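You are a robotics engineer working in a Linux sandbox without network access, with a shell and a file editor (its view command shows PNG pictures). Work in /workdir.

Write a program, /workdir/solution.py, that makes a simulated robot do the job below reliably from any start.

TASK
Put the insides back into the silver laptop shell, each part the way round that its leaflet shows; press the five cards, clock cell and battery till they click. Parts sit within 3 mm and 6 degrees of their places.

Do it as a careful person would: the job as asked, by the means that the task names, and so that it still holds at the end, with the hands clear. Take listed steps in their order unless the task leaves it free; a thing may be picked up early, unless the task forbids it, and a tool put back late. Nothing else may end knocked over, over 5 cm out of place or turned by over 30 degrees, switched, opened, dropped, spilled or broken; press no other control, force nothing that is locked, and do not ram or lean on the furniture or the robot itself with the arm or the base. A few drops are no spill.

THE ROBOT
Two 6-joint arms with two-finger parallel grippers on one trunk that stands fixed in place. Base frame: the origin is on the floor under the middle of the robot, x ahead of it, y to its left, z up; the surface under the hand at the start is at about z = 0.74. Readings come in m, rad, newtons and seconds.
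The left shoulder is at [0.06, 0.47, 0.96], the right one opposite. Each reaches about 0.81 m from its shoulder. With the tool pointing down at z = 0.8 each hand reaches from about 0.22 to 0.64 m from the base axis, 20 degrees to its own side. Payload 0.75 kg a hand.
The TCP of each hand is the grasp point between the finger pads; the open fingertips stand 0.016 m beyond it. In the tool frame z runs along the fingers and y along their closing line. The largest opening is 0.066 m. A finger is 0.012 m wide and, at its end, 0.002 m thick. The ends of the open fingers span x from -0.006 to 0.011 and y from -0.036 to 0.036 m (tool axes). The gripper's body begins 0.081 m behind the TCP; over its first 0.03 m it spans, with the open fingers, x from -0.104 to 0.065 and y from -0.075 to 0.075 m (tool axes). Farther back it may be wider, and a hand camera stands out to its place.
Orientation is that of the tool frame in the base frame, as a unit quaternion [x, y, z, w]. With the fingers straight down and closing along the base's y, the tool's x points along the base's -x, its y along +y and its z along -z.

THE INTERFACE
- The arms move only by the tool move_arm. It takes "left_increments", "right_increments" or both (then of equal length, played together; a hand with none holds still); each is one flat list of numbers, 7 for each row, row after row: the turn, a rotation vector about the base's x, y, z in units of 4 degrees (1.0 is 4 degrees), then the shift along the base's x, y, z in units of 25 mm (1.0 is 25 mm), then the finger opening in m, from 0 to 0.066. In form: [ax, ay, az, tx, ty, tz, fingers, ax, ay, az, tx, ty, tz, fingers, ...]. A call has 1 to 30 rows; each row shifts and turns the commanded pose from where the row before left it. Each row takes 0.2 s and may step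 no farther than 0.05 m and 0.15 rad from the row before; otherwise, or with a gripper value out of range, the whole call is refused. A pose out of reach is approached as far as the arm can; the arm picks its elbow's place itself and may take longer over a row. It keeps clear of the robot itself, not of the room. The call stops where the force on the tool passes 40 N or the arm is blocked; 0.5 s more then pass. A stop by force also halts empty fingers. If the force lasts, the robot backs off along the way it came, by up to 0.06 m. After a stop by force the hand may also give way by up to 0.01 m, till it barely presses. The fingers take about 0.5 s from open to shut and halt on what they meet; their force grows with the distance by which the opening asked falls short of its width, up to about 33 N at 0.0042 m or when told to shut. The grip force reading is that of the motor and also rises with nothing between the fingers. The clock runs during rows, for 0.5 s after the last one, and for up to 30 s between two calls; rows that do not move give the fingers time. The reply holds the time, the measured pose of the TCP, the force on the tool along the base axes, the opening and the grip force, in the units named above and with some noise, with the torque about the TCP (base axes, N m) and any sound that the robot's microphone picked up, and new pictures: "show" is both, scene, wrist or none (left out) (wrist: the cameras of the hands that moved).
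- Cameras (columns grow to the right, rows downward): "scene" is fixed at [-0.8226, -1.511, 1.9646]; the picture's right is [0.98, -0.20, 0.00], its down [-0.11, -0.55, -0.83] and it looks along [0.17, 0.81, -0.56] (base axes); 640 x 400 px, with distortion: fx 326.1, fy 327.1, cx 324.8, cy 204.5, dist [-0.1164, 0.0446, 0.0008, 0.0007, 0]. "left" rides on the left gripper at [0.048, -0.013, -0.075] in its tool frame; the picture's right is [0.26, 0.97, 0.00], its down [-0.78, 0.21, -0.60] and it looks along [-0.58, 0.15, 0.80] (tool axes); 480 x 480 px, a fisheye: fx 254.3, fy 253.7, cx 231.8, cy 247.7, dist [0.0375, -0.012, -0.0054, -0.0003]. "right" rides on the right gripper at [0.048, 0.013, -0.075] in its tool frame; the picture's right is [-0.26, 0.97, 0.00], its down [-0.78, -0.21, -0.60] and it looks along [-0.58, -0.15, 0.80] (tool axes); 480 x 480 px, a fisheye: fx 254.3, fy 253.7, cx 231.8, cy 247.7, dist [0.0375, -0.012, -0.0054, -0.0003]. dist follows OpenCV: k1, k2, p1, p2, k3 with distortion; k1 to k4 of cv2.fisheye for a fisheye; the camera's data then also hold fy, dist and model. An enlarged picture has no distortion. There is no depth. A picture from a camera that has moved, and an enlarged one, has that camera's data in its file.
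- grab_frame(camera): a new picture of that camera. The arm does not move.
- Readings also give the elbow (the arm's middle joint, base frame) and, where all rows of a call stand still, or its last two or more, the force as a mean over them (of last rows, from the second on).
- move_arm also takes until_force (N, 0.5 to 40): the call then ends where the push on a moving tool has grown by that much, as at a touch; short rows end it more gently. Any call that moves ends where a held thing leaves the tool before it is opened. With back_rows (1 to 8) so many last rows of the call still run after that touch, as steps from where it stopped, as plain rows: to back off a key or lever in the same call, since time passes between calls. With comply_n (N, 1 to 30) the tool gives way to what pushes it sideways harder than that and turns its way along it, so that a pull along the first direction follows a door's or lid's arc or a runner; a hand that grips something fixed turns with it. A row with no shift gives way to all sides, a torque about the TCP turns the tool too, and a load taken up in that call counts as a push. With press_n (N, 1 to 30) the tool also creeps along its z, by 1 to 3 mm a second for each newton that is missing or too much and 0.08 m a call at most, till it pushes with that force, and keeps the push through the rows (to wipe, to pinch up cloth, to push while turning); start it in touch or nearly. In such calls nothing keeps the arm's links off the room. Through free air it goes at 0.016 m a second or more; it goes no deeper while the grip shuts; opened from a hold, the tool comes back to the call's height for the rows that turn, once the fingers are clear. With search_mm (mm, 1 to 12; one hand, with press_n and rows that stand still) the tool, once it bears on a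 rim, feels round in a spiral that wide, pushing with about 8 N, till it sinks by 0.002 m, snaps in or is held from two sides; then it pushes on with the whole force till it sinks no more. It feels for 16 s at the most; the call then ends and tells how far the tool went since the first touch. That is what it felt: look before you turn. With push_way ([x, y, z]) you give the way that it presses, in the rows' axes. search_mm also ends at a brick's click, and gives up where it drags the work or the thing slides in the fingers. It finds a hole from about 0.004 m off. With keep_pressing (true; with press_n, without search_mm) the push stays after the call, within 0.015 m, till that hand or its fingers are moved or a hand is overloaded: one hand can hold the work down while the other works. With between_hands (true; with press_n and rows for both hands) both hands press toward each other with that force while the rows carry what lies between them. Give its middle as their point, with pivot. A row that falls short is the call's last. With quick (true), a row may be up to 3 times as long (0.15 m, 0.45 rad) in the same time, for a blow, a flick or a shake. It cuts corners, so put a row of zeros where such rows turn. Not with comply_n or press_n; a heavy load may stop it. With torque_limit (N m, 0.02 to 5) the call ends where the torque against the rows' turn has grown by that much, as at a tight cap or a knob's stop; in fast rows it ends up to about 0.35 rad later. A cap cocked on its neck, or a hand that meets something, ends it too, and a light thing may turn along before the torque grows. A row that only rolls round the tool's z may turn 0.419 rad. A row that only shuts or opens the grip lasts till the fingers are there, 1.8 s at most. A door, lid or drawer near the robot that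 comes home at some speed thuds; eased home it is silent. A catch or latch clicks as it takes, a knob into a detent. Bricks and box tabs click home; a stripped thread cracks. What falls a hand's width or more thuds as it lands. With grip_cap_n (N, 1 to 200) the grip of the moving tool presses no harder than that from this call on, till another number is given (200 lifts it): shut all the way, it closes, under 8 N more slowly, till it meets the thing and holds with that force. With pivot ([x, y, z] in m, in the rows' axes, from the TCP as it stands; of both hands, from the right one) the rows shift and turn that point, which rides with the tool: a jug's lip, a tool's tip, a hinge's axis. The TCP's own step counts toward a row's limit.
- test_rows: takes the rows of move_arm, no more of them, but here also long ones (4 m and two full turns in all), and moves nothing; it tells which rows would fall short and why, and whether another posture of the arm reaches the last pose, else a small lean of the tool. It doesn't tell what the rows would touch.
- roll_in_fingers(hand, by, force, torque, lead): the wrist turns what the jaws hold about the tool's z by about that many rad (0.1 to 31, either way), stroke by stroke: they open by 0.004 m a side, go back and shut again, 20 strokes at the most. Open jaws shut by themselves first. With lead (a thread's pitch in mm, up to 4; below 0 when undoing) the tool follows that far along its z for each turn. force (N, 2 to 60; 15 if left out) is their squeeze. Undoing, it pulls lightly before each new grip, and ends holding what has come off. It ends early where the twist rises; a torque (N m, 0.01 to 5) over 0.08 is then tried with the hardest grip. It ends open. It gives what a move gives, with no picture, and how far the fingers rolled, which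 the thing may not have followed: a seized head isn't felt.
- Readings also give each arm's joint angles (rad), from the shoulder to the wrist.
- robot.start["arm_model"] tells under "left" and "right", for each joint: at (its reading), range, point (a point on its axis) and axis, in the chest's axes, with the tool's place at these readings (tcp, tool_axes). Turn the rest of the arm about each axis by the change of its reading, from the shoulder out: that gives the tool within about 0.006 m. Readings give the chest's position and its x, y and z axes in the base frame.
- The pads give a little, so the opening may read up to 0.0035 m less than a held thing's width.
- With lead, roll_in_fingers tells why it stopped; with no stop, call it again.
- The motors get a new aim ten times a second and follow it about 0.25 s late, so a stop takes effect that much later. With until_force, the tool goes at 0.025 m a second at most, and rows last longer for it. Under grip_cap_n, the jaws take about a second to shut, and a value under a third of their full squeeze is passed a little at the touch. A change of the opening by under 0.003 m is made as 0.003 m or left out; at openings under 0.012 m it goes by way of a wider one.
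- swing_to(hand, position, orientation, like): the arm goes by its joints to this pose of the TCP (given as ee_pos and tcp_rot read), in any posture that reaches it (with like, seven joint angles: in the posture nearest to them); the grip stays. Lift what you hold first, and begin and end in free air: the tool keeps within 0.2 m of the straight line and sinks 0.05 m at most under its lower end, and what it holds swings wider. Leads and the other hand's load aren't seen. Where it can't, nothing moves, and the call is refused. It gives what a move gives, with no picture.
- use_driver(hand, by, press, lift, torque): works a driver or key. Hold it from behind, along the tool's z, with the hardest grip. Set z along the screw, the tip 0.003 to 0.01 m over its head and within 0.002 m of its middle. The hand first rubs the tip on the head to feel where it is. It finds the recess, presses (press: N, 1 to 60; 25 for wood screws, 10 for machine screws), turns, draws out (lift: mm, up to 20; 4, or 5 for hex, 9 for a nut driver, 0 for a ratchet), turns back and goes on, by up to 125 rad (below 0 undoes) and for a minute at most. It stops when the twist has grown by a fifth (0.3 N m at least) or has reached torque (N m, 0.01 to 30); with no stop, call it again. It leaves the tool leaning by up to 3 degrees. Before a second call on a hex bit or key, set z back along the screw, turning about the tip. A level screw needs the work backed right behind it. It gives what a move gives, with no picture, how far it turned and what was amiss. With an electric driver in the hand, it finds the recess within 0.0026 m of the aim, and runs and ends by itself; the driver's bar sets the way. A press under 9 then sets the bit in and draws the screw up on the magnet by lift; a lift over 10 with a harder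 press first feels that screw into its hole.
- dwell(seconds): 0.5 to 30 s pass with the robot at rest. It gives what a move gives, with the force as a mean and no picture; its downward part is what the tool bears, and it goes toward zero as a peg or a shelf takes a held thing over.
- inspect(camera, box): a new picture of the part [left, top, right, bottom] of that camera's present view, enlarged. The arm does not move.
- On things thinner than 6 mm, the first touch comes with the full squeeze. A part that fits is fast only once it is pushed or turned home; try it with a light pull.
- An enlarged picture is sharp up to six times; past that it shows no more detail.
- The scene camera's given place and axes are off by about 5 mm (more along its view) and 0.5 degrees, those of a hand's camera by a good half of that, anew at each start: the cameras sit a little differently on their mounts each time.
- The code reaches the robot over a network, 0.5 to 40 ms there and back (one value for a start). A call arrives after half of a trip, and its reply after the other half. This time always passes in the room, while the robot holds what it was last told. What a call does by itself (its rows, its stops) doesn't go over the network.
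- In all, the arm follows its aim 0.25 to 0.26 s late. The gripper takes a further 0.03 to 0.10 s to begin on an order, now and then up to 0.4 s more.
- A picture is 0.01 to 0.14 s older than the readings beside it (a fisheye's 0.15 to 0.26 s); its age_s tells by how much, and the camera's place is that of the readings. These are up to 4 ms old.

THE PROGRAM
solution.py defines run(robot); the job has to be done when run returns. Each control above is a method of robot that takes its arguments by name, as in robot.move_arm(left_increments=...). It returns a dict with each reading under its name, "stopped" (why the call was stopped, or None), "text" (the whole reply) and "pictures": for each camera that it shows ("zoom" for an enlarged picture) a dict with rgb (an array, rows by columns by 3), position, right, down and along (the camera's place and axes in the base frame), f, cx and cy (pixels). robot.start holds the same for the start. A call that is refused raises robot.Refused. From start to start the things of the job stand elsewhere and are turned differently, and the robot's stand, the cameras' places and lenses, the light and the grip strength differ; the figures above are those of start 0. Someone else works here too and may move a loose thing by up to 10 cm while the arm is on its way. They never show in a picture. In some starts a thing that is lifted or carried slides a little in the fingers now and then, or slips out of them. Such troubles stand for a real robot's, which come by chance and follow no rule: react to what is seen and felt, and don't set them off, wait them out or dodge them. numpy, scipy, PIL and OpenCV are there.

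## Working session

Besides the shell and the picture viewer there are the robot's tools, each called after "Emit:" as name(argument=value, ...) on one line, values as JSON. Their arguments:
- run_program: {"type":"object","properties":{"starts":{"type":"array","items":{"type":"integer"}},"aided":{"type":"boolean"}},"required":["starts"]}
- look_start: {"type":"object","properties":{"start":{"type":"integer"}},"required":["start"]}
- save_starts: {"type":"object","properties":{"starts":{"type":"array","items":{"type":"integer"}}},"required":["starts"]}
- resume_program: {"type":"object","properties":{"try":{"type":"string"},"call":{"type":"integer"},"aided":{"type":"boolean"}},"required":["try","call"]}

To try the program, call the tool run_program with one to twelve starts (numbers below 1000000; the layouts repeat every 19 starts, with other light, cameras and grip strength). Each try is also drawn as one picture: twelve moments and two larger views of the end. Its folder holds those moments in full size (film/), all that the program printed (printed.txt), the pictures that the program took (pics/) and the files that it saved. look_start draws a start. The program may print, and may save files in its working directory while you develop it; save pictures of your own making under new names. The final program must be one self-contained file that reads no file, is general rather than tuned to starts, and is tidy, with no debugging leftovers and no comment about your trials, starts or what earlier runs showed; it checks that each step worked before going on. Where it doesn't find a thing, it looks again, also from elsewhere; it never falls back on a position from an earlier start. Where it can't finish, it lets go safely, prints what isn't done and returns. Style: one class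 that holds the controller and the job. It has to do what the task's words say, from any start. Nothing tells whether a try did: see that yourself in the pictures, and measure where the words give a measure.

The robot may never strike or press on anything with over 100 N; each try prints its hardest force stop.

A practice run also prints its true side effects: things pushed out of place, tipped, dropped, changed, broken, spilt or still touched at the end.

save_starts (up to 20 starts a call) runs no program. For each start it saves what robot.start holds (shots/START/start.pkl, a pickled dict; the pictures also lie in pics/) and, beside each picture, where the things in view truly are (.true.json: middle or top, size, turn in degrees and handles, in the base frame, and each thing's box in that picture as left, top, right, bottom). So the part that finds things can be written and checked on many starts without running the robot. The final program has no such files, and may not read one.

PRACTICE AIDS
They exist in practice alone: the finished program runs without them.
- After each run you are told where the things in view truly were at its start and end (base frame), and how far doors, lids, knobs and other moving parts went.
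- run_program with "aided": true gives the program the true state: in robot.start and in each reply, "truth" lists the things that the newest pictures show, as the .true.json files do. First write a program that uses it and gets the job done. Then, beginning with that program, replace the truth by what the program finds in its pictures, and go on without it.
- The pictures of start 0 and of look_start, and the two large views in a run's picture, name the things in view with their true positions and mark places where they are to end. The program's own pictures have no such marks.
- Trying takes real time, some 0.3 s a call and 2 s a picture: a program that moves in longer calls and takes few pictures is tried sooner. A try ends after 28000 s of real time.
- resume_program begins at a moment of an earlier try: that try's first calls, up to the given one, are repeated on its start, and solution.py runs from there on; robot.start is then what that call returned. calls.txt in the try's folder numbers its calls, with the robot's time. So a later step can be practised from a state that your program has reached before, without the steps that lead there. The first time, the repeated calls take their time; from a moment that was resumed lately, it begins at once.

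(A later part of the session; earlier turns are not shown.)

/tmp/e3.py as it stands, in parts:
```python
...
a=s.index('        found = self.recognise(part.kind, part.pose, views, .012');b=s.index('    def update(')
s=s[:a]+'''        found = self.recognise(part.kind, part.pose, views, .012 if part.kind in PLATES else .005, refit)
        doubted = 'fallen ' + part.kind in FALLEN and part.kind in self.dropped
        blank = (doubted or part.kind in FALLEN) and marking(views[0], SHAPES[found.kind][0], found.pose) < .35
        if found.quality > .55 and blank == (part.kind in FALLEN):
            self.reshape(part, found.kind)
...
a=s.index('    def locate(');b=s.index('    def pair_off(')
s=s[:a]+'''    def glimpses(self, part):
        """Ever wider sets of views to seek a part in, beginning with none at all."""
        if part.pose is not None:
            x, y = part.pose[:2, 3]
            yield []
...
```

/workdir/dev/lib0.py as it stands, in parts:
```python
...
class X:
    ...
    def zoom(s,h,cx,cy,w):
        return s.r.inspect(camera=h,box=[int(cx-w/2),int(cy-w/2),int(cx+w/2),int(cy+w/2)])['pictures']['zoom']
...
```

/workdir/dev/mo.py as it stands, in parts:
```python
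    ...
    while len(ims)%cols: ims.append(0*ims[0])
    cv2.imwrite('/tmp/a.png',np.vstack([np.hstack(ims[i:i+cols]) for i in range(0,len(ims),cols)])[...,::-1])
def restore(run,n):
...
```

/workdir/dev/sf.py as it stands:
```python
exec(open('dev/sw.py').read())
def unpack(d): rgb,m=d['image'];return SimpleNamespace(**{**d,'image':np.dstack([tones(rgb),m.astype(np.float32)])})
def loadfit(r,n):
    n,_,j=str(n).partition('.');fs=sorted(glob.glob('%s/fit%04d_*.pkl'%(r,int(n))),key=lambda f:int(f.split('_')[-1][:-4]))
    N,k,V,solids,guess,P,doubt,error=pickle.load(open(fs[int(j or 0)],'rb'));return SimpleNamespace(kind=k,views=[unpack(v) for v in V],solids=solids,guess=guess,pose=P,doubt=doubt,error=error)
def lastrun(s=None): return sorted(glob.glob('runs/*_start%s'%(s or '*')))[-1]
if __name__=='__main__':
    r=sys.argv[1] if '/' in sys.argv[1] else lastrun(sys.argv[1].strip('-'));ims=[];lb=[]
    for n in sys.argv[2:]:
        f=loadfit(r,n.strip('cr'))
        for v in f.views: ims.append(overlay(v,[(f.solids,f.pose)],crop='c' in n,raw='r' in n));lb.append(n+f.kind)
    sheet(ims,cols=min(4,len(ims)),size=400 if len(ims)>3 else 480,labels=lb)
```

```bash
cd /workdir; grep -c inspect runs/058_start31/calls.txt; ls runs/058_start31/pics/*zoom.png | wc -l; ls runs/058_start31/pics | grep png | sort -n | head -12 | tr '\n' ' '; grep inspect runs/058_start31/calls.txt | head -8 | tr '\n' ' '
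cat > dev/sp.py <<'E'
# raw pictures of inspect calls: sp.py RUN FROM TO | RUN n,n,n
import sys,glob,cv2,numpy as np
r='runs/'+sys.argv[1];calls=[int(l.split()[0]) for l in open(r+'/calls.txt') if l.strip().endswith('inspect')]
fs=sorted(glob.glob(r+'/pics/*zoom.png'),key=lambda f:int(f.split('/')[-1].split('_')[0]))
want=[int(x) for x in sys.argv[2].split(',')] if len(sys.argv)==3 else range(int(sys.argv[2]),int(sys.argv[3])+1)
ims=[]
for c,f in zip(calls,fs):
    if c in want:
        ims.append((c,cv2.imread(f)))
n=len(ims);S=480 if n<4 else 400 if n<9 else 320;cols=min(n,1600//S);o=np.zeros((-(-n//cols)*S,cols*S,3),np.uint8)
for i,(c,im) in enumerate(ims):
    im=cv2.resize(im,(S,S),interpolation=cv2.INTER_AREA);cv2.putText(im,str(c),(3,18),0,.6,(255,0,255),2);o[i//cols*S:i//cols*S+S,i%cols*S:i%cols*S+S]=im
cv2.imwrite('/tmp/a.png',o)
E
python3 dev/sp.py 058_start31 456 487
```

```text
412
412
000_left.png 000_right.png 000_scene.png 004_zoom.png 007_zoom.png 009_zoom.png 012_zoom.png 014_zoom.png 017_zoom.png 021_zoom.png 024_zoom.png 027_zoom.png 3 6.1 s inspect 5 11.5 s inspect 7 14.8 s inspect 9 18.5 s inspect 11 23.4 s inspect 13 28.1 s inspect 16 38.2 s inspect 18 43.9 s inspect 
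```

View /tmp/a.png

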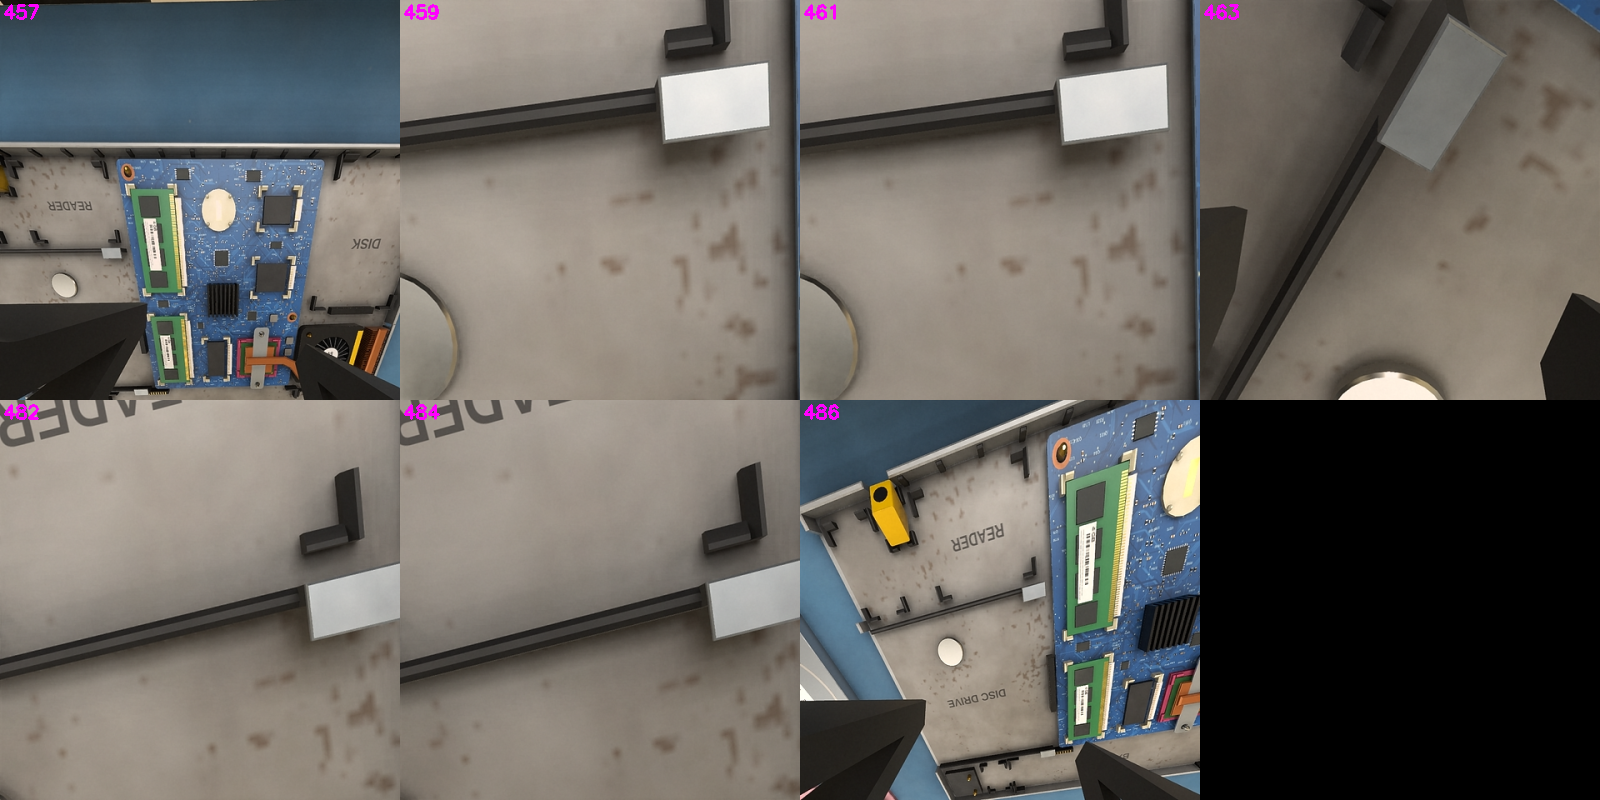

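```bash
cd /workdir; awk '$1>=1273 && $1<=1712' runs/058_start31/log.txt | grep -v -e '> spot' -e hop -e 'fit ?' -e ' > pick' -e ' > insert' -e lower -e 'fit battery' -e 'fit speaker' -e 'fit hinge' | cut -c1-170 | head -120
```

```text
1273      fit drive q0.38 n174 [-0.3 0.4 0.4 | 1.3 -0.1 0.3] z-739.6
1273      fit drive q1.00 n436 [-7.6 0.0 -0.1 | -0.0 -0.1 0.2] z-739.6
1273    inspect drive False [-13.0 0.4 0.4 | 1.7 0.0 0.4][-13.0 0.4 0.4 | 1.7 0.0 0.4]
1273 STATE speaker t=2633 cpu=261
1275   at [657.3 408.4 0.6 | -0.5 -0.0 155.8] ([0.653, 0.409, 0.746], 156.0, 0) ([0.548, -0.061, 0.746], -109.0, 0)
1275    route speaker c4.2 left w38 tip[-0.3  0.   7. ] lean12 RELAY [416.6 606.1 0.1 | 0.0 -0.0 87.6] 
1281    pinch gap 37.0 F 22.9
1283    route speaker c0.5 left w38 tip[-2.4 -0.7 10.2] lean16 
1307    inspect speaker True [-0.4 -0.6 0.2 | -0.5 -0.3 -0.4][-0.4 -0.6 0.0 | -0.0 0.0 -0.4]
1307 STATE speaker t=2699 cpu=266
1309   at [551.1 -63.2 -0.8 | 0.3 0.1 -108.8] ([0.441, 0.427, 0.75], -92.0, 0) ([0.548, -0.061, 0.746], -109.0, 0)
1309    route speaker c4.6 right w38 tip[-0.5  0.   8. ] lean24 RELAY [274.9 71.6 0.0 | 0.0 0.0 -92.3] 
1316    pinch gap 37.0 F 22.9
1318    route speaker c3.8 right w38 tip[-1.6 -0.3  8.8] lean24 RELAY [274.9 71.6 0.0 | 0.0 0.0 -92.3] 
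1318  > put_down right
1338 STATE speaker t=2755 cpu=272
1340   at [275.7 72.5 1.4 | -0.1 0.8 -92.4] ([0.441, 0.427, 0.75], -92.0, 0) ([0.272, 0.072, 0.746], -92.0, 0)
1340    route speaker c0.5 left w24 tip[0.  0.1 4.5] lean-6 
1349    pinch gap 23.1 F 21.8
1351    route speaker c0.4 left w24 tip[0.  0.4 4.2] lean-6 
1375    inspect speaker True [-0.1 -0.4 -0.3 | -0.4 -0.0 0.2][-0.1 -0.4 0.0 | 0.0 0.0 0.2]
1375 STATE battery t=2819 cpu=273
1377   at [606.1 161.0 0.4 | -0.9 -0.7 -96.4] ([0.603, 0.161, 0.749], -96.0, 0)
1377    route battery c9.8 left w49 tip[ 0.5  0.1 11.5] lean24 RELAY [506.1 251.0 0.4 | -0.9 -0.7 -96.4] TOW
1384    pinch gap 47.0 F 33.5
1388 STATE battery t=2850 cpu=280
1390   at [505.7 244.5 0.3 | -1.1 -0.7 -85.4] ([0.502, 0.244, 0.749], -85.0, 0)
1390    route battery c0.6 left w44 tip[-0.   0.   9.5] lean0 
1396    pinch gap 43.6 F 33.5
1398    route battery c0.3 left w44 tip[-0.6 -0.  11.2] lean1 
1421    inspect battery True [-0.6 0.7 4.0 | 0.0 -4.0 0.4][-0.6 0.7 0.0 | 0.0 0.0 0.4]
1426    TEXT heard: snap
1427    press battery True
1431 STATE hinge t=2935 cpu=283
1434   at [595.3 368.3 -0.3 | -0.2 0.3 -22.5] ([0.592, 0.369, 0.766], 158.0, 0) ([0.66, 0.518, 0.766], 15.0, 0)
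1434    route hinge c0.5 left w6 tip[12.   0.1 25.5] lean6 
1442    pinch gap 5.1 F 17.6
1444    route hinge c0.2 left w6 tip[12.6  1.2 26.1] lean8 
1558    inspect hinge True [-0.2 -0.7 -0.2 | 0.0 0.1 -0.3][-0.2 -0.7 -0.0 | 0.0 -0.0 -0.3]
1558 STATE hinge t=3133 cpu=286
1560   at [664.3 517.5 -0.7 | 0.1 0.2 14.5] ([0.444, 0.465, 0.776], -93.0, 0) ([0.66, 0.518, 0.766], 15.0, 0)
1560    route hinge c1.0 left w12 tip[12.3  0.  26. ] lean-12 
1568    pinch gap 11.2 F 13.3
1570    route hinge c0.2 left w12 tip[12.7  0.1 26.3] lean-12 
1595    inspect hinge True [0.2 -0.3 -0.2 | -0.1 0.2 -0.6][0.2 -0.3 0.0 | 0.0 0.0 -0.6]
1595  > review
1597      fit jack q0.48 n59 [-0.1 -3.3 0.9 | 1.8 -0.2 -1.3] z-739.1
1597      fit jack q0.48 n59 [-0.3 -3.2 0.9 | 1.7 -0.3 -1.4] z-739.1
1597      fit jack q0.31 n43 [-1.2 -2.2 0.6 | 1.5 -0.2 -1.3] z-739.4
1597      fit jack q0.45 n73 [3.0 -2.3 0.8 | 1.5 1.2 -0.7] z-739.2
1597      fit jack q0.40 n54 [-0.2 -1.8 0.8 | 1.1 -0.1 0.0] z-739.2
1597      fit jack q0.48 n59 [-0.3 -0.1 0.9 | -0.1 -0.3 -1.4] z-739.1
1599      fit jack q0.53 n202 [-0.4 1.2 0.4 | 0.2 1.3 -0.2] z-739.6
1599      fit jack q0.53 n200 [-0.5 1.4 0.4 | 0.1 1.3 -0.3] z-739.6
1599      fit jack q0.25 n73 [-2.0 -3.6 2.6 | -4.5 1.4 0.2] z-737.4
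1599      fit jack q0.33 n105 [2.8 -1.5 1.4 | 0.5 1.6 -0.5] z-738.6
1599      fit jack q0.47 n163 [-0.6 -2.0 0.2 | 0.3 1.8 -0.3] z-739.8
1599      fit jack q0.42 n133 [-0.0 -0.0 0.4 | 0.9 -0.8 -0.1] z-739.6
1599    inspect jack True [0.1 -3.7 0.4 | 0.9 -0.7 0.1][-0.4 1.2 0.0 | 0.0 -0.0 -0.2]
1601      fit pipe q0.77 n434 [1.1 -1.0 -2.1 | 0.2 -0.5 0.2] z-742.1
1601      fit pipe q0.77 n431 [1.0 -0.8 -2.1 | 0.2 -0.5 0.2] z-742.1
1603      fit pipe q0.68 n861 [0.7 -1.1 -1.3 | -0.3 -0.8 0.4] z-741.3
1603      fit pipe q0.69 n871 [-0.3 -0.1 0.8 | -0.5 -0.3 0.1] z-741.3
1603      fit pipe q0.70 n875 [-3.8 -0.2 0.8 | -0.5 -0.3 0.1] z-741.3
1603      fit pipe q0.70 n879 [3.2 -0.1 0.8 | -0.4 -0.3 0.1] z-741.3
1603      fit pipe q0.69 n869 [-0.3 -3.5 0.8 | -0.2 -0.4 0.1] z-741.3
1603      fit pipe q0.70 n874 [-0.3 3.3 0.8 | -0.7 -0.3 0.1] z-741.3
1603    inspect pipe True [0.8 -1.2 -1.3 | -0.5 -0.8 0.3][0.8 -1.1 0.0 | 0.0 -0.0 0.3]
1605      fit port q0.93 n294 [0.0 0.2 0.4 | -0.7 1.1 0.1] z-739.6
1605      fit port q0.93 n295 [-0.4 0.2 0.3 | -0.8 1.8 -0.1] z-739.7
1607      fit port q0.90 n564 [0.1 0.3 0.5 | -0.3 0.4 0.3] z-739.5
1607      fit port q0.90 n559 [0.1 0.1 0.1 | 0.4 -0.9 0.2] z-739.6
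1607    inspect port True [0.1 0.3 0.4 | -0.3 0.8 0.3][0.1 0.3 0.0 | -0.0 0.0 0.3]
1609      fit reader q1.00 n400 [-0.2 0.2 -0.5 | -0.6 0.3 -0.1] z-740.5
1609      fit reader q1.00 n400 [0.1 0.2 -0.5 | -0.6 -0.2 0.2] z-740.5
1611      fit reader q0.88 n801 [-0.1 0.2 -0.3 | -0.2 0.4 -0.1] z-740.3
1611      fit reader q0.88 n797 [-0.1 0.1 0.2 | 0.4 0.7 0.1] z-740.4
1611    inspect reader True [-0.2 0.2 -0.4 | -0.1 0.5 -0.1][-0.1 0.2 0.0 | -0.0 -0.0 -0.1]
1614      fit caddy q1.00 n155 [0.1 -0.6 -0.6 | -1.6 -0.3 -0.4] z-740.6
1614      fit caddy q1.00 n155 [0.1 -0.7 -0.6 | -1.5 -0.3 -0.3] z-740.6
1614    inspect caddy True [0.1 -0.6 -0.6 | -1.5 -0.3 -0.4][0.1 -0.6 -0.0 | 0.0 -0.0 -0.4]
1618    inspect speaker True [-0.3 -0.7 -0.4 | -0.8 -0.6 -0.3][-0.3 -0.7 0.0 | 0.0 -0.0 -0.3]
1622    inspect speaker True [-0.4 -0.4 0.3 | 0.4 0.2 0.2][-0.3 -0.2 0.0 | -0.0 0.0 0.2]
1626    inspect hinge True [-0.3 -0.5 -0.8 | -0.2 -2.2 -0.2][-0.3 -0.5 -0.0 | 0.0 -0.0 -0.4]
1630    inspect hinge True [0.2 -0.4 0.4 | -0.1 0.2 -0.8][0.2 -0.4 -0.0 | -0.0 0.0 -0.8]
1630  > sweep
1667 STATE cell t=3351 cpu=301
1667  > sweep
1703   SETBACK in locate it was not found
1703 LETGO RuntimeError: it was not found
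1703  > follow_shell
1705 STATE drive t=3421 cpu=310
1707   at [340.2 175.1 4.7 | 1.4 1.4 87.7] ([0.337, 0.175, 0.753], -92.0, 2)
1707  > nudge drive
1712    shove left 15.4 to [340.4 179.0 4.7 | 1.4 1.4 87.7]
```

```bash
cd /workdir; awk '$1>=760 && $1<=1340' runs/058_start37/log.txt | grep -v -e '> spot' -e hop -e 'fit ?' -e ' > pick' -e ' > insert' -e lower -e 'fit battery' -e 'fit speaker' -e 'fit hinge' -e 'fit drive' | cut -c1-190 | head -170
```

```text
763    shove right 34.4 to [431.4 -126.4 3.3 | 0.4 0.4 89.3]
765    inspect drive True [-0.5 0.0 -0.7 | 0.2 -0.2 -0.3][-0.4 0.0 0.0 | 0.0 -0.0 -0.3]
765 STATE speaker t=1669 cpu=138
768   at [642.1 149.3 1.4 | 0.1 0.1 -55.8] ([0.649, 0.149, 0.746], -56.0, 0) ([0.695, -0.305, 0.746], 38.0, 0)
768    route speaker c5.0 left w38 tip[ 0.8 -0.   8.5] lean30 RELAY [405.0 442.4 0.2 | 0.0 0.0 89.5] 
777    pinch gap 37.0 F 24.1
779    route speaker c3.9 left w38 tip[2.6 0.2 9. ] lean31 RELAY [405.0 442.4 0.2 | 0.0 0.0 89.5] 
779  > put_down left
793 STATE speaker t=1749 cpu=145
795   at [404.6 442.7 1.5 | -0.1 -0.2 89.5] ([0.412, 0.443, 0.746], 90.0, 0) ([0.695, -0.305, 0.746], 38.0, 0)
795    route speaker c0.7 left w24 tip[-0.   0.3  5. ] lean12 
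802    pinch gap 23.0 F 24.1
804    route speaker c0.5 left w24 tip[0.  0.  5.1] lean8 
843    inspect speaker True [0.1 -0.3 -0.2 | 0.1 0.6 0.0][0.1 -0.3 0.0 | -0.0 -0.0 0.0]
843 STATE speaker t=1837 cpu=146
845   at [688.8 -307.4 -0.2 | -0.1 0.2 37.4] ([0.533, 0.115, 0.75], -90.0, 0) ([0.695, -0.305, 0.746], 38.0, 0)
845    route speaker c4.8 right w38 tip[ 0.5 -0.   8. ] lean24 RELAY [398.3 -396.7 0.1 | -0.0 0.0 -90.3] 
851    pinch gap 37.0 F 23.8
853    route speaker c3.9 right w38 tip[0.2 0.6 9.3] lean24 RELAY [309.2 -246.2 0.2 | 0.0 -0.0 149.7] 
853  > put_down right
862 STATE speaker t=1880 cpu=153
864   at [308.3 -246.1 -0.2 | 0.3 0.1 149.5] ([0.533, 0.115, 0.75], -90.0, 0) ([0.316, -0.247, 0.746], 150.0, 0)
864    route speaker c0.7 right w24 tip[-0.   0.3  5. ] lean12 
872    pinch gap 23.0 F 24.0
874    route speaker c0.4 right w24 tip[-0.3  2.6  5.8] lean12 
896    inspect speaker True [0.8 -0.1 0.7 | 0.2 -3.9 0.7][0.8 -0.1 0.0 | 0.0 0.0 0.7]
896 STATE battery t=1941 cpu=154
899   at [633.6 -85.7 -3.6 | 0.4 0.1 -71.0] ([0.639, -0.086, 0.749], -71.0, 0)
899    route battery cinf left w49 tip[-88.3   0.5  13.2] lean-48 
899  > make_room battery
899   SETBACK in make_room there is no way to bring it to its place
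899 LETGO RuntimeError: there is no way to bring it to its place
899  > follow_shell
901 STATE battery t=1960 cpu=158
903   at [633.4 -86.3 -0.7 | -0.2 -0.6 -71.1] ([0.639, -0.086, 0.749], -71.0, 0)
903    route battery cinf left w49 tip[-88.3   0.5  13.2] lean-48 
903  > make_room battery
903   SETBACK in make_room there is no way to bring it to its place
903 LETGO RuntimeError: there is no way to bring it to its place
903  > follow_shell
905 STATE battery t=1970 cpu=161
907   at [634.5 -85.9 0.2 | -0.4 -0.8 -71.2] ([0.639, -0.086, 0.749], -71.0, 0)
907    route battery cinf left w49 tip[-88.3   0.5  13.2] lean-48 
907  > make_room battery
907   SETBACK in make_room there is no way to bring it to its place
907 LETGO RuntimeError: there is no way to bring it to its place
907  > follow_shell
909 STATE battery t=1979 cpu=165
911   at [633.2 -86.3 -0.2 | -0.5 -0.8 -71.2] ([0.639, -0.086, 0.749], -71.0, 0)
911    route battery cinf left w49 tip[-88.3   0.5  13.2] lean-48 
911  > make_room battery
911   SETBACK in make_room there is no way to bring it to its place
911 LETGO RuntimeError: there is no way to bring it to its place
911  > follow_shell
913 STATE battery t=1989 cpu=168
915   at [633.3 -86.5 0.0 | -0.6 -0.7 -71.1] ([0.639, -0.086, 0.749], -71.0, 0)
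915    route battery cinf left w49 tip[-88.3   0.5  13.2] lean-48 
915  > make_room battery
915   SETBACK in make_room there is no way to bring it to its place
915 LETGO RuntimeError: there is no way to bring it to its place
915  > follow_shell
917 STATE battery t=1998 cpu=171
919   at [633.5 -86.4 -0.0 | -0.5 -0.7 -71.1] ([0.639, -0.086, 0.749], -71.0, 0)
919    route battery cinf left w49 tip[-88.3   0.5  13.2] lean-48 
919  > make_room battery
919   SETBACK in make_room there is no way to bring it to its place
919 LETGO RuntimeError: there is no way to bring it to its place
919  > follow_shell
926 STATE hinge t=2021 cpu=176
928   at [596.0 207.9 1.0 | -0.2 0.2 0.5] ([0.602, 0.208, 0.766], -180.0, 0) ([0.759, 0.328, 0.766], 139.0, 0)
928    route hinge c1.0 left w6 tip[12.  -0.4 26.5] lean18 
938    pinch gap 5.3 F 15.8
940    route hinge c0.2 left w6 tip[11.8  0.5 24.2] lean18 
961   SETBACK in register the shell is not where it was
961   SETBACK in inspect the shell is not where it was
961 LETGO RuntimeError: the shell is not where it was
961  > follow_shell
967   SETBACK in register the shell is not where it was
967   SETBACK in inspect the shell is not where it was
967 STATE hinge t=2100 cpu=179
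969   at [753.3 327.8 1.6 | -1.2 0.1 138.3] ([0.533, 0.153, 0.776], -90.0, 0) ([0.759, 0.328, 0.766], 139.0, 0)
969    route hinge c6.0 left w12 tip[11.3  0.  27.9] lean36 RELAY [278.9 -156.0 0.2 | 0.0 0.0 89.7] 
980    pinch gap 11.2 F 14.6
982    route hinge c3.8 left w12 tip[12.4 -0.2 26.9] lean35 RELAY [278.9 -156.0 0.2 | 0.0 0.0 89.7] 
982  > put_down left
1002 STATE hinge t=2169 cpu=184
1005   at [277.6 -155.4 0.3 | 0.5 0.5 90.6] ([0.533, 0.153, 0.776], -90.0, 0) ([0.285, -0.156, 0.766], 91.0, 0)
1005    route hinge c0.5 right w6 tip[12.   0.1 25.5] lean6 
1013    pinch gap 5.0 F 23.8
1015    route hinge c0.3 right w6 tip[11.4 -1.1 24.3] lean7 
1036    inspect hinge True [0.6 -0.3 0.5 | -0.2 -0.1 -0.3][0.6 -0.3 0.0 | -0.0 -0.0 -0.3]
1036  > review
1038      fit jack q0.96 n120 [0.2 0.4 0.5 | 0.1 0.2 -0.0] z-739.5
1038      fit jack q0.96 n120 [0.1 0.7 0.5 | -0.1 0.1 0.1] z-739.5
1040      fit jack q0.89 n288 [0.2 0.4 0.0 | -0.1 0.4 -0.0] z-740.0
1040      fit jack q0.88 n287 [-0.1 -0.0 -0.5 | -0.1 0.3 0.0] z-740.0
1040    inspect jack True [0.2 0.4 0.0 | -0.1 0.4 -0.0][0.2 0.4 0.0 | 0.0 0.0 -0.0]
1044      fit pipe q0.76 n436 [1.1 -1.1 -2.0 | 0.0 -0.1 0.3] z-742.0
1044      fit pipe q0.76 n436 [0.3 -1.2 -2.0 | 0.1 -0.0 0.1] z-742.0
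1046      fit pipe q0.72 n965 [0.8 -1.2 -0.8 | -0.7 -0.7 0.6] z-740.8
1046      fit pipe q0.75 n990 [-0.3 0.0 1.1 | -0.5 -0.7 0.2] z-740.9
1046      fit pipe q0.73 n963 [-3.8 0.0 1.2 | -0.6 -0.7 0.2] z-740.8
1046      fit pipe q0.74 n988 [3.2 0.0 1.1 | -0.5 -0.6 0.2] z-740.9
1046      fit pipe q0.74 n974 [-0.3 -3.4 1.1 | -0.3 -0.7 0.2] z-740.9
1046      fit pipe q0.73 n964 [-0.3 3.5 1.2 | -0.7 -0.7 0.2] z-740.8
1046    inspect pipe True [0.8 -1.2 -0.8 | -0.7 -0.7 0.5][0.8 -1.1 -0.0 | -0.0 0.0 0.5]
1049      fit port q0.94 n287 [0.3 0.4 0.3 | -0.2 1.2 0.0] z-739.7
1049      fit port q0.94 n286 [-0.0 0.3 0.3 | -0.2 1.3 -0.1] z-739.7
1052      fit port q0.91 n715 [0.4 0.5 0.5 | 0.6 0.5 0.0] z-739.5
1052      fit port q0.91 n717 [0.0 0.0 0.1 | 0.5 -0.8 -0.1] z-739.5
1052    inspect port True [0.4 0.5 0.5 | 0.3 0.4 -0.0][0.4 0.5 0.0 | -0.0 0.0 -0.0]
1054      fit reader q0.99 n414 [0.1 0.2 -0.1 | -0.9 0.8 -0.1] z-740.1
1054      fit reader q0.99 n413 [-0.2 0.1 -0.1 | -0.9 0.8 0.2] z-740.1
1056      fit reader q0.96 n909 [0.2 0.3 -0.1 | -0.2 0.4 -0.2] z-740.1
1056      fit reader q0.96 n903 [0.0 0.1 0.0 | 0.7 -0.3 -0.1] z-740.1
1056    inspect reader True [0.2 0.3 -0.1 | -0.2 0.5 -0.2][0.2 0.3 -0.0 | 0.0 -0.0 -0.2]
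1060      fit caddy q1.00 n109 [0.1 -0.7 -0.7 | -0.9 0.2 -0.2] z-740.7
1060      fit caddy q1.00 n110 [1.2 -1.0 -0.7 | -1.0 0.3 -0.8] z-740.7
1060    inspect caddy True [0.1 -0.7 -0.7 | -1.0 0.2 -0.2][0.1 -0.7 0.0 | -0.0 -0.0 -0.2]
1063    inspect drive True [-0.6 -0.2 -0.4 | 0.4 0.2 -0.3][-0.6 -0.2 0.0 | -0.0 0.0 -0.3]
1068    inspect speaker True [-0.3 -0.4 0.5 | 0.4 0.5 -0.2][-0.3 -0.3 0.0 | 0.0 -0.0 -0.2]
1074    inspect speaker True [0.6 -0.0 0.2 | 0.3 -3.6 0.6][0.6 -0.1 0.0 | 0.0 0.0 0.8]
1079    inspect hinge True [-0.4 0.3 0.3 | -0.0 0.1 0.1][-0.4 0.3 -0.0 | -0.0 0.0 0.1]
1085    inspect hinge True [0.8 -0.2 0.6 | -0.1 -0.1 -0.4][0.8 -0.2 -0.0 | -0.0 -0.0 -0.3]
1085  > sweep
1121 STATE battery t=2437 cpu=201
1123   at [633.8 -85.8 -3.1 | 0.1 0.1 -71.0] ([0.639, -0.086, 0.749], -71.0, 0)
1123    route battery c24.3 left w49 tip[-88.3   0.5  13.2] lean-48 RELAY [633.8 154.2 -3.1 | 0.1 0.1 -71.0] TOW
1132    pinch gap 48.2 F 23.8
1137 STATE battery t=2488 cpu=204
1140   at [641.0 147.5 -0.3 | -0.5 0.0 -66.2] ([0.648, 0.147, 0.749], -66.0, 0)
1140    route battery c2.8 left w44 tip[ 0.7 -0.  12.4] lean36 
1152    pinch gap 43.7 F 23.9
1154    route battery c5.5 left w44 tip[ 0.1 -0.1 10. ] lean36 RELAY [285.7 444.4 0.2 | 0.0 -0.0 119.4] 
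1154  > put_down left
1169 STATE battery t=2562 cpu=210
1171   at [284.8 444.8 1.1 | 1.3 -0.3 119.2] ([0.292, 0.446, 0.749], 119.0, 0)
1171    route battery c2.3 left w44 tip[ 0.7 -0.  12.4] lean36 
1178    pinch gap 43.7 F 24.1
1180    route battery c1.5 left w44 tip[-1. -0. 13.] lean36 
1201    inspect battery True [-1.0 0.7 3.8 | 1.2 -4.0 0.4][-1.0 0.7 0.0 | -0.0 0.0 0.4]
1208    TEXT heard: snap
1209    press battery True
1209  > review
1211      fit jack q0.94 n110 [0.2 0.6 1.0 | 0.3 0.1 -0.2] z-739.0
1211      fit jack q0.94 n110 [0.0 0.2 1.0 | 0.5 0.0 -0.1] z-739.0
1213      fit jack q0.89 n301 [0.2 0.4 0.1 | -0.2 0.2 -0.2] z-739.9
1213      fit jack q0.89 n302 [-0.0 -0.2 -0.9 | -0.5 0.1 0.0] z-739.9
1213    inspect jack True [0.2 0.4 0.1 | -0.2 0.2 -0.1][0.2 0.4 0.0 | -0.0 0.0 -0.2]
1217      fit pipe q0.80 n465 [1.0 -0.9 -1.8 | 0.1 -0.2 0.5] z-741.8
1217      fit pipe q0.80 n466 [0.2 0.2 -1.6 | 0.1 0.2 -0.0] z-741.6
1219      fit pipe q0.73 n974 [0.7 -1.0 -0.9 | -0.7 -0.8 0.5] z-740.9
1219      fit pipe q0.73 n951 [-0.2 -0.0 0.7 | -0.8 -0.9 -0.0] z-741.0
1219      fit pipe q0.73 n952 [-3.7 -0.0 0.7 | -0.8 -0.9 -0.0] z-741.0
1219      fit pipe q0.73 n949 [3.2 -0.0 0.7 | -0.7 -1.0 -0.0] z-741.0
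1219      fit pipe q0.73 n954 [-0.3 -3.5 0.6 | -0.6 -0.9 -0.0] z-741.0
1219      fit pipe q0.73 n949 [-0.2 3.4 0.7 | -0.9 -0.9 -0.0] z-740.9
1219    inspect pipe True [0.7 -1.1 -0.9 | -0.9 -0.7 0.5][0.7 -1.0 0.0 | -0.0 -0.0 0.5]
1222      fit port q0.94 n284 [0.2 0.4 0.3 | 0.1 1.1 -0.1] z-739.7
1222      fit port q0.94 n283 [-0.1 -0.1 0.6 | -0.0 1.3 -0.0] z-739.4
1225      fit port q0.91 n715 [0.3 0.4 0.4 | 0.3 0.5 -0.1] z-739.6
1225      fit port q0.91 n715 [0.1 0.0 0.2 | 0.2 -0.5 0.0] z-739.6
1225    inspect port True [0.3 0.4 0.4 | 0.3 0.5 -0.1][0.3 0.4 0.0 | -0.0 -0.0 -0.1]
1227      fit reader q1.00 n419 [0.1 0.2 -0.2 | -0.5 1.1 -0.1] z-740.2
1227      fit reader q1.00 n419 [-0.1 -0.1 -0.3 | -0.4 1.1 0.1] z-740.3
1229      fit reader q0.96 n906 [0.1 0.3 -0.1 | -0.2 0.4 -0.2] z-740.1
1229      fit reader q0.97 n930 [0.0 0.0 0.0 | 0.4 -0.4 -0.1] z-740.2
1229    inspect reader True [0.1 0.3 -0.2 | -0.2 0.7 -0.3][0.1 0.3 0.0 | -0.0 0.0 -0.3]
1233      fit caddy q1.00 n106 [0.1 -0.0 -0.7 | -1.0 0.1 -0.3] z-740.7
1233      fit caddy q1.00 n106 [-0.0 0.7 -0.5 | -1.2 0.3 -0.1] z-740.5
```

```bash
cd /workdir; python3 dev/sp.py 058_start31 149,152,168,187,433,457,486,532,1597,1599
```

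```text
(no output)
```

View /tmp/a.png

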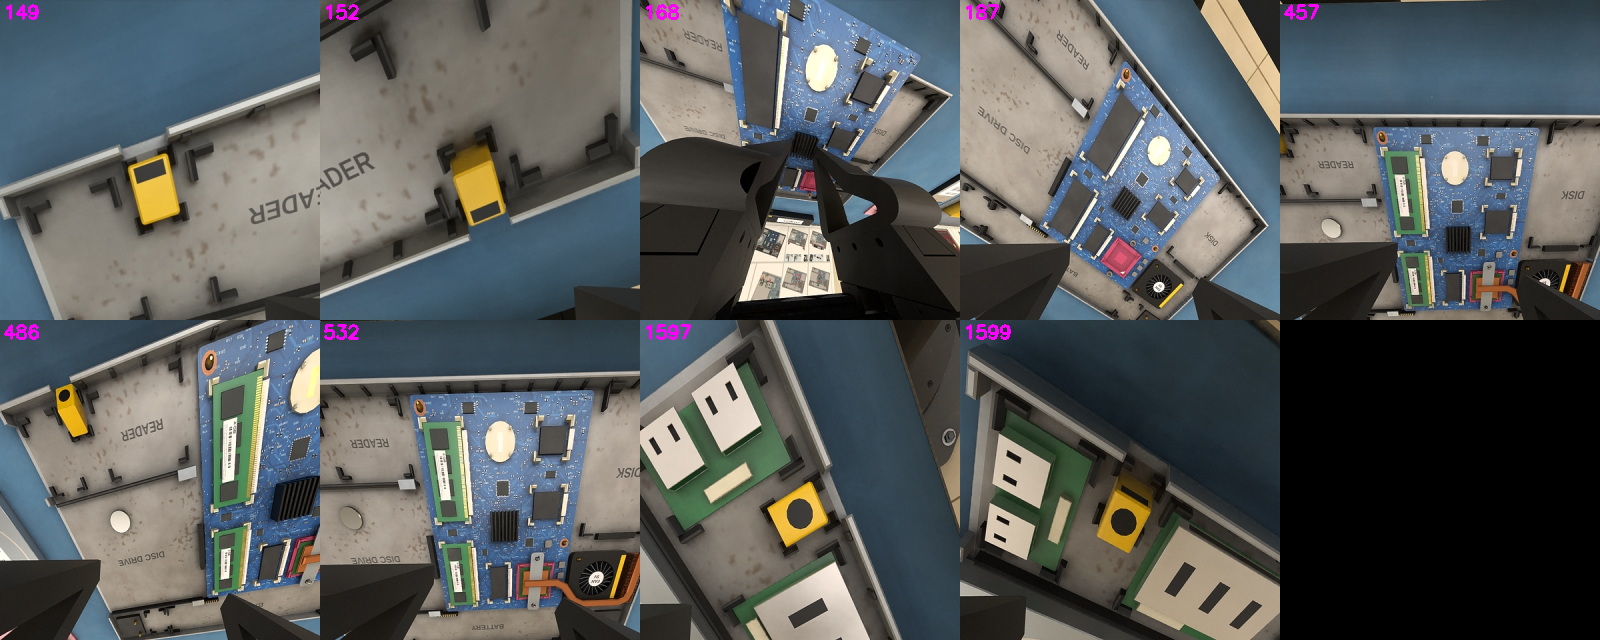

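```bash
cd /workdir; f(){ awk -v a=$2 -v b=$3 '$1>=a && $1<=b' runs/058_start$1/log.txt | grep -v -e '> spot' | cut -c1-170; echo; }; f 29 150 200 | grep -v -e lower -e hop; f 29 400 430| grep -v -e hop;  f 28 925 945; f 23 745 775 | grep -v hop
```

```text
152      fit ? q0.69 n216 [-0.4 -0.2 0.5 | -0.1 0.1 0.0] z0.2
152      fit jack q0.91 n312 [0.3 -0.0 -0.1 | -0.2 -0.1 -0.3] z-740.1
152      fit jack q0.91 n319 [0.1 -0.2 -1.2 | -0.8 -0.2 -0.0] z-740.1
152    inspect jack True [0.2 -0.0 -0.1 | -0.2 -0.1 -0.2][0.2 -0.0 0.0 | 0.0 0.0 -0.2]
152 STATE board t=295 cpu=77
154   at [258.4 345.1 -1.4 | -0.1 -0.1 -86.0] ([0.254, 0.346, 0.748], -86.0, 0) ([0.255, -0.379, 0.744], 66.0, 0)
154    route board c0.6 left w26 tip[-0.  -0.3  6. ] lean12 
154  > pick board
156      fit board q0.07 n42 [-1.3 0.6 -0.2 | 0.1 -0.0 1.5] z-1.6
156      fit board q0.17 n80 [4.4 0.7 -0.4 | 0.1 -0.1 2.2] z-1.8
156      fit board q0.13 n73 [-3.3 1.5 0.4 | -0.1 0.2 -0.5] z-1.0
156      fit board q0.12 n58 [4.3 -0.4 -0.5 | -0.1 -0.1 0.2] z-1.9
156      fit board q0.07 n50 [-4.5 1.8 0.4 | 0.1 0.2 -1.0] z-1.0
156   SETBACK in pick it has moved
156 LETGO RuntimeError: it has moved
157  > follow_shell
160      fit ? q0.96 n356 [-0.1 0.1 0.0 | -0.1 0.1 0.1] z-0.3
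160 STATE board t=311 cpu=78
164    examine board False q0.12 [260.1 334.0 -1.4 | -0.1 -0.1 -83.6] [([0.229, 0.364, 0.748], -85.0, 0), ([0.255, -0.379, 0.744], 66.0, 0)]
168   at [234.0 363.0 -1.6 | 0.0 -0.2 -85.5] ([0.229, 0.364, 0.748], -85.0, 0) ([0.255, -0.379, 0.744], 66.0, 0)
168    route board c1.1 left w26 tip[ 0.  -0.3  6. ] lean-12 
168  > pick board
171      fit board q0.84 n433 [0.0 0.0 0.4 | -0.0 0.2 -0.1] z-1.2
176    pinch gap 25.4 F 33.5
178      fit board q0.77 n341 [-0.3 -0.2 0.3 | -0.1 -0.0 -0.1] z17.3
178    route board c0.3 left w26 tip[ 0.3 -0.6  6.6] lean-12 
178  > insert left
180      fit board q0.32 n137 [0.1 -0.5 1.7 | 4.2 -0.0 -0.0] z36.9
180      fit board q0.23 n97 [0.0 -1.1 1.2 | 1.8 -0.0 0.0] z36.5
180      fit board q0.18 n72 [0.0 -2.1 0.5 | 0.7 0.0 0.0] z35.7
180      fit board q0.34 n149 [0.1 -2.7 1.7 | 4.6 -0.0 -0.0] z36.9
180      fit board q0.28 n128 [0.1 0.9 0.8 | 2.1 -0.0 -0.0] z36.1
180   SETBACK in insert it is not in the fingers as it should be
180 LETGO RuntimeError: it is not in the fingers as it should be
180  > put_down left
193  > follow_shell
195      fit ? q0.93 n431 [0.1 -0.5 -0.3 | -0.0 -0.0 0.0] z-0.6
195 STATE board t=378 cpu=81
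197   at [233.9 363.5 -2.0 | 0.3 -0.4 -86.0] ([0.229, 0.364, 0.748], -85.0, 0) ([0.255, -0.379, 0.744], 66.0, 0)
197    route board c1.7 left w26 tip[-0.  -0.7  7.9] lean36 
197  > pick board
200      fit board q0.74 n351 [0.7 -0.5 1.1 | -0.2 0.1 -0.0] z-0.9
200      fit board q0.74 n350 [-2.1 -0.5 1.1 | -0.1 0.1 -0.1] z-0.9
200      fit board q0.74 n352 [3.5 -0.5 1.1 | -0.2 0.1 -0.0] z-0.9
200      fit board q0.75 n357 [0.7 -3.2 1.1 | -0.2 0.1 -0.0] z-0.9
200      fit board q0.74 n352 [0.7 2.2 1.1 | -0.1 0.1 -0.0] z-0.8

401    TEXT heard: snap
402    press memory True
402 STATE cell t=768 cpu=93
404   at [387.1 -348.5 13.3 | -0.0 -0.0 0.0]
404    route cell c1.2 right w20 tip[-0.9  0.5  1.3] lean-12 
404  > pick cell
407      fit cell q1.00 n179 [0.1 -0.0 -0.0 | 0.0 0.0 0.0] z13.3
410    lower h 0.3 miss [-0.5  0.3 -0.3 -1.9] bear 2.7/5.1
411    pinch gap 19.0 F 9.0
412    STOPPED stopped in row 4 (right hand): the held thing left the tool; the commanded pose is now the measured one
412 LETGO RuntimeError: it slipped out of the fingers
414  > follow_shell
416      fit ? q0.93 n855 [0.3 -0.3 0.0 | -0.0 -0.2 -0.1] z-0.3
416 STATE cell t=800 cpu=98
418    marking 0.36 metal
418    examine cell True q1.00 [386.7 -348.3 13.0 | 0.1 0.7 0.0] []
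418   at [386.7 -348.3 13.0 | 0.1 0.7 0.0]
418    route cell c1.2 right w20 tip[ 0.  -1.1  1.3] lean-12 
418  > pick cell
421      fit cell q0.83 n143 [0.0 0.2 0.1 | -0.0 -0.1 -0.0] z13.1
424    lower h 0.1 miss [-0.8  0.2 -0.1  5.5] bear 2.9/5.5
425    pinch gap 19.0 F 9.0
427      fit cell q0.98 n96 [-0.1 0.5 -0.1 | -0.2 0.8 0.0] z31.1
427    route cell c0.9 right w20 tip[ 0.1 -1.4  1.9] lean-12 
427  > insert right

925 STATE speaker t=2164 cpu=226
927   at [408.7 333.2 1.4 | -0.1 -0.2 57.5] ([0.4, 0.335, 0.746], 58.0, 0) ([0.605, -0.086, 0.746], -115.0, 0)
927    route speaker c0.6 left w24 tip[-0.   0.1  4.5] lean6 
927  > pick speaker
929      fit speaker q0.92 n472 [0.2 -0.1 -0.5 | 0.2 -0.2 -0.0] z1.0
933    lower h -0.6 miss [ 0.2 -0.3  0.6 -1.7] bear 2.4/5.3
934    pinch gap 22.9 F 22.8
936      fit speaker q0.88 n322 [0.2 0.4 -0.4 | -0.1 0.2 -0.2] z17.3
936    route speaker c0.4 left w24 tip[-0.2  0.2  5.4] lean6 
936  > insert left
939      fit speaker q0.77 n265 [-0.0 -3.1 -2.6 | -8.1 0.2 0.2] z29.3
940      fit ? q0.48 n181 [0.5 0.5 -0.0 | -0.1 0.0 0.1] z0.6
940      fit ? q0.47 n174 [0.5 0.5 -0.0 | -0.1 -0.0 0.1] z0.6
940   SETBACK in register the shell is not where it was
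940   SETBACK in insert the shell is not where it was
940 LETGO RuntimeError: the shell is not where it was
940  > put_down left

747    lower h -0.2 miss [0.1 1.3 0.2 0.8] bear 2.7/5.3
749    shove right 108.4 to [313.3 -342.4 0.2 | 0.1 -0.0 14.0]
749 STATE drive t=1709 cpu=168
751   at [312.8 -343.6 0.5 | 0.0 -0.1 14.3] ([0.313, -0.346, 0.747], -166.0, 0)
755    lower h -0.8 miss [ 0.7  0.8  0.8 -2.8] bear 3.5/5.5
757    shove right 79.4 to [286.1 -280.1 0.5 | 0.0 -0.0 39.2]
757 STATE drive t=1737 cpu=171
759   at [281.9 -280.7 0.1 | -0.1 -0.2 39.5] ([0.282, -0.283, 0.747], -141.0, 0)
763    lower h -0.9 miss [ 0.  -0.5  0.9  2. ] bear 3.5/5.8
765    shove right 20.8 to [293.5 -298.0 0.1 | -0.1 -0.2 40.2]
765 STATE drive t=1757 cpu=173
767   at [292.4 -295.4 0.1 | 0.1 -0.0 40.4] ([0.293, -0.297, 0.747], -140.0, 0)
770    lower h -0.3 miss [ 1.6 -0.7  0.3 -8.7] bear 3.1/4.9
771    STOPPED stopped in row 8 (right hand): the force on the tool passed its limit at 47 N (the readings are from after the stop); the commanded pose is now the measure
772    shove right 123.2 to [300.9 -287.3 0.1 | 0.1 -0.0 46.5]
772 STATE drive t=1777 cpu=175
774   at [298.3 -288.3 0.1 | -0.0 -0.1 45.1] ([0.299, -0.29, 0.747], -135.0, 0)
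```

```bash
cd /workdir; python3 dev/sf.py runs/058_start28 940.0 940.1; cp /tmp/a.png /tmp/b1.png; python3 dev/sf.py runs/058_start37 961.0 967.0;  cp /tmp/a.png /tmp/b2.png; python3 dev/sf.py runs/058_start33 1022.0 1029.0; cp /tmp/a.png /tmp/b3.png; python3 dev/sf.py runs/058_start29 1186.0 156.0; python3 -c "
import cv2,numpy as np
a=[cv2.resize(cv2.imread(f),(800,400)) for f in ('/tmp/b1.png','/tmp/b2.png','/tmp/b3.png','/tmp/a.png')]
cv2.imwrite('/tmp/a.png',np.vstack([np.hstack(a[:2]),np.hstack(a[2:])]))"; for x in 37:961 37:967 33:1022 33:1029 29:1186; do awk -v a=${x#*:} '$1==a' runs/058_start${x%:*}/log.txt | grep fit; done
```

```text
961      fit ? q0.49 n229 [0.4 -0.0 1.0 | -0.0 0.1 -0.1] z1.2
961      fit ? q0.49 n228 [0.4 -0.0 1.0 | -0.0 0.1 -0.2] z1.2
967      fit ? q0.50 n239 [0.4 0.4 0.7 | 0.0 0.1 -0.1] z0.9
967      fit ? q0.48 n234 [0.4 0.4 0.6 | 0.0 0.1 -0.1] z0.8
1022      fit ? q0.49 n228 [-0.6 0.1 0.8 | -0.0 0.0 -0.2] z1.9
1022      fit ? q0.49 n228 [-0.6 0.1 0.7 | 0.0 0.0 -0.2] z1.9
1029      fit ? q0.49 n214 [0.5 0.9 0.2 | 0.0 0.1 -0.0] z1.3
1029      fit ? q0.50 n218 [0.5 0.9 0.2 | 0.0 0.1 -0.0] z1.3
1186      fit ? q0.50 n390 [-0.4 -0.1 -0.3 | -0.0 0.0 0.1] z-0.6
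1186      fit ? q0.50 n392 [-0.5 -0.1 -0.4 | -0.0 0.0 0.1] z-0.7
```

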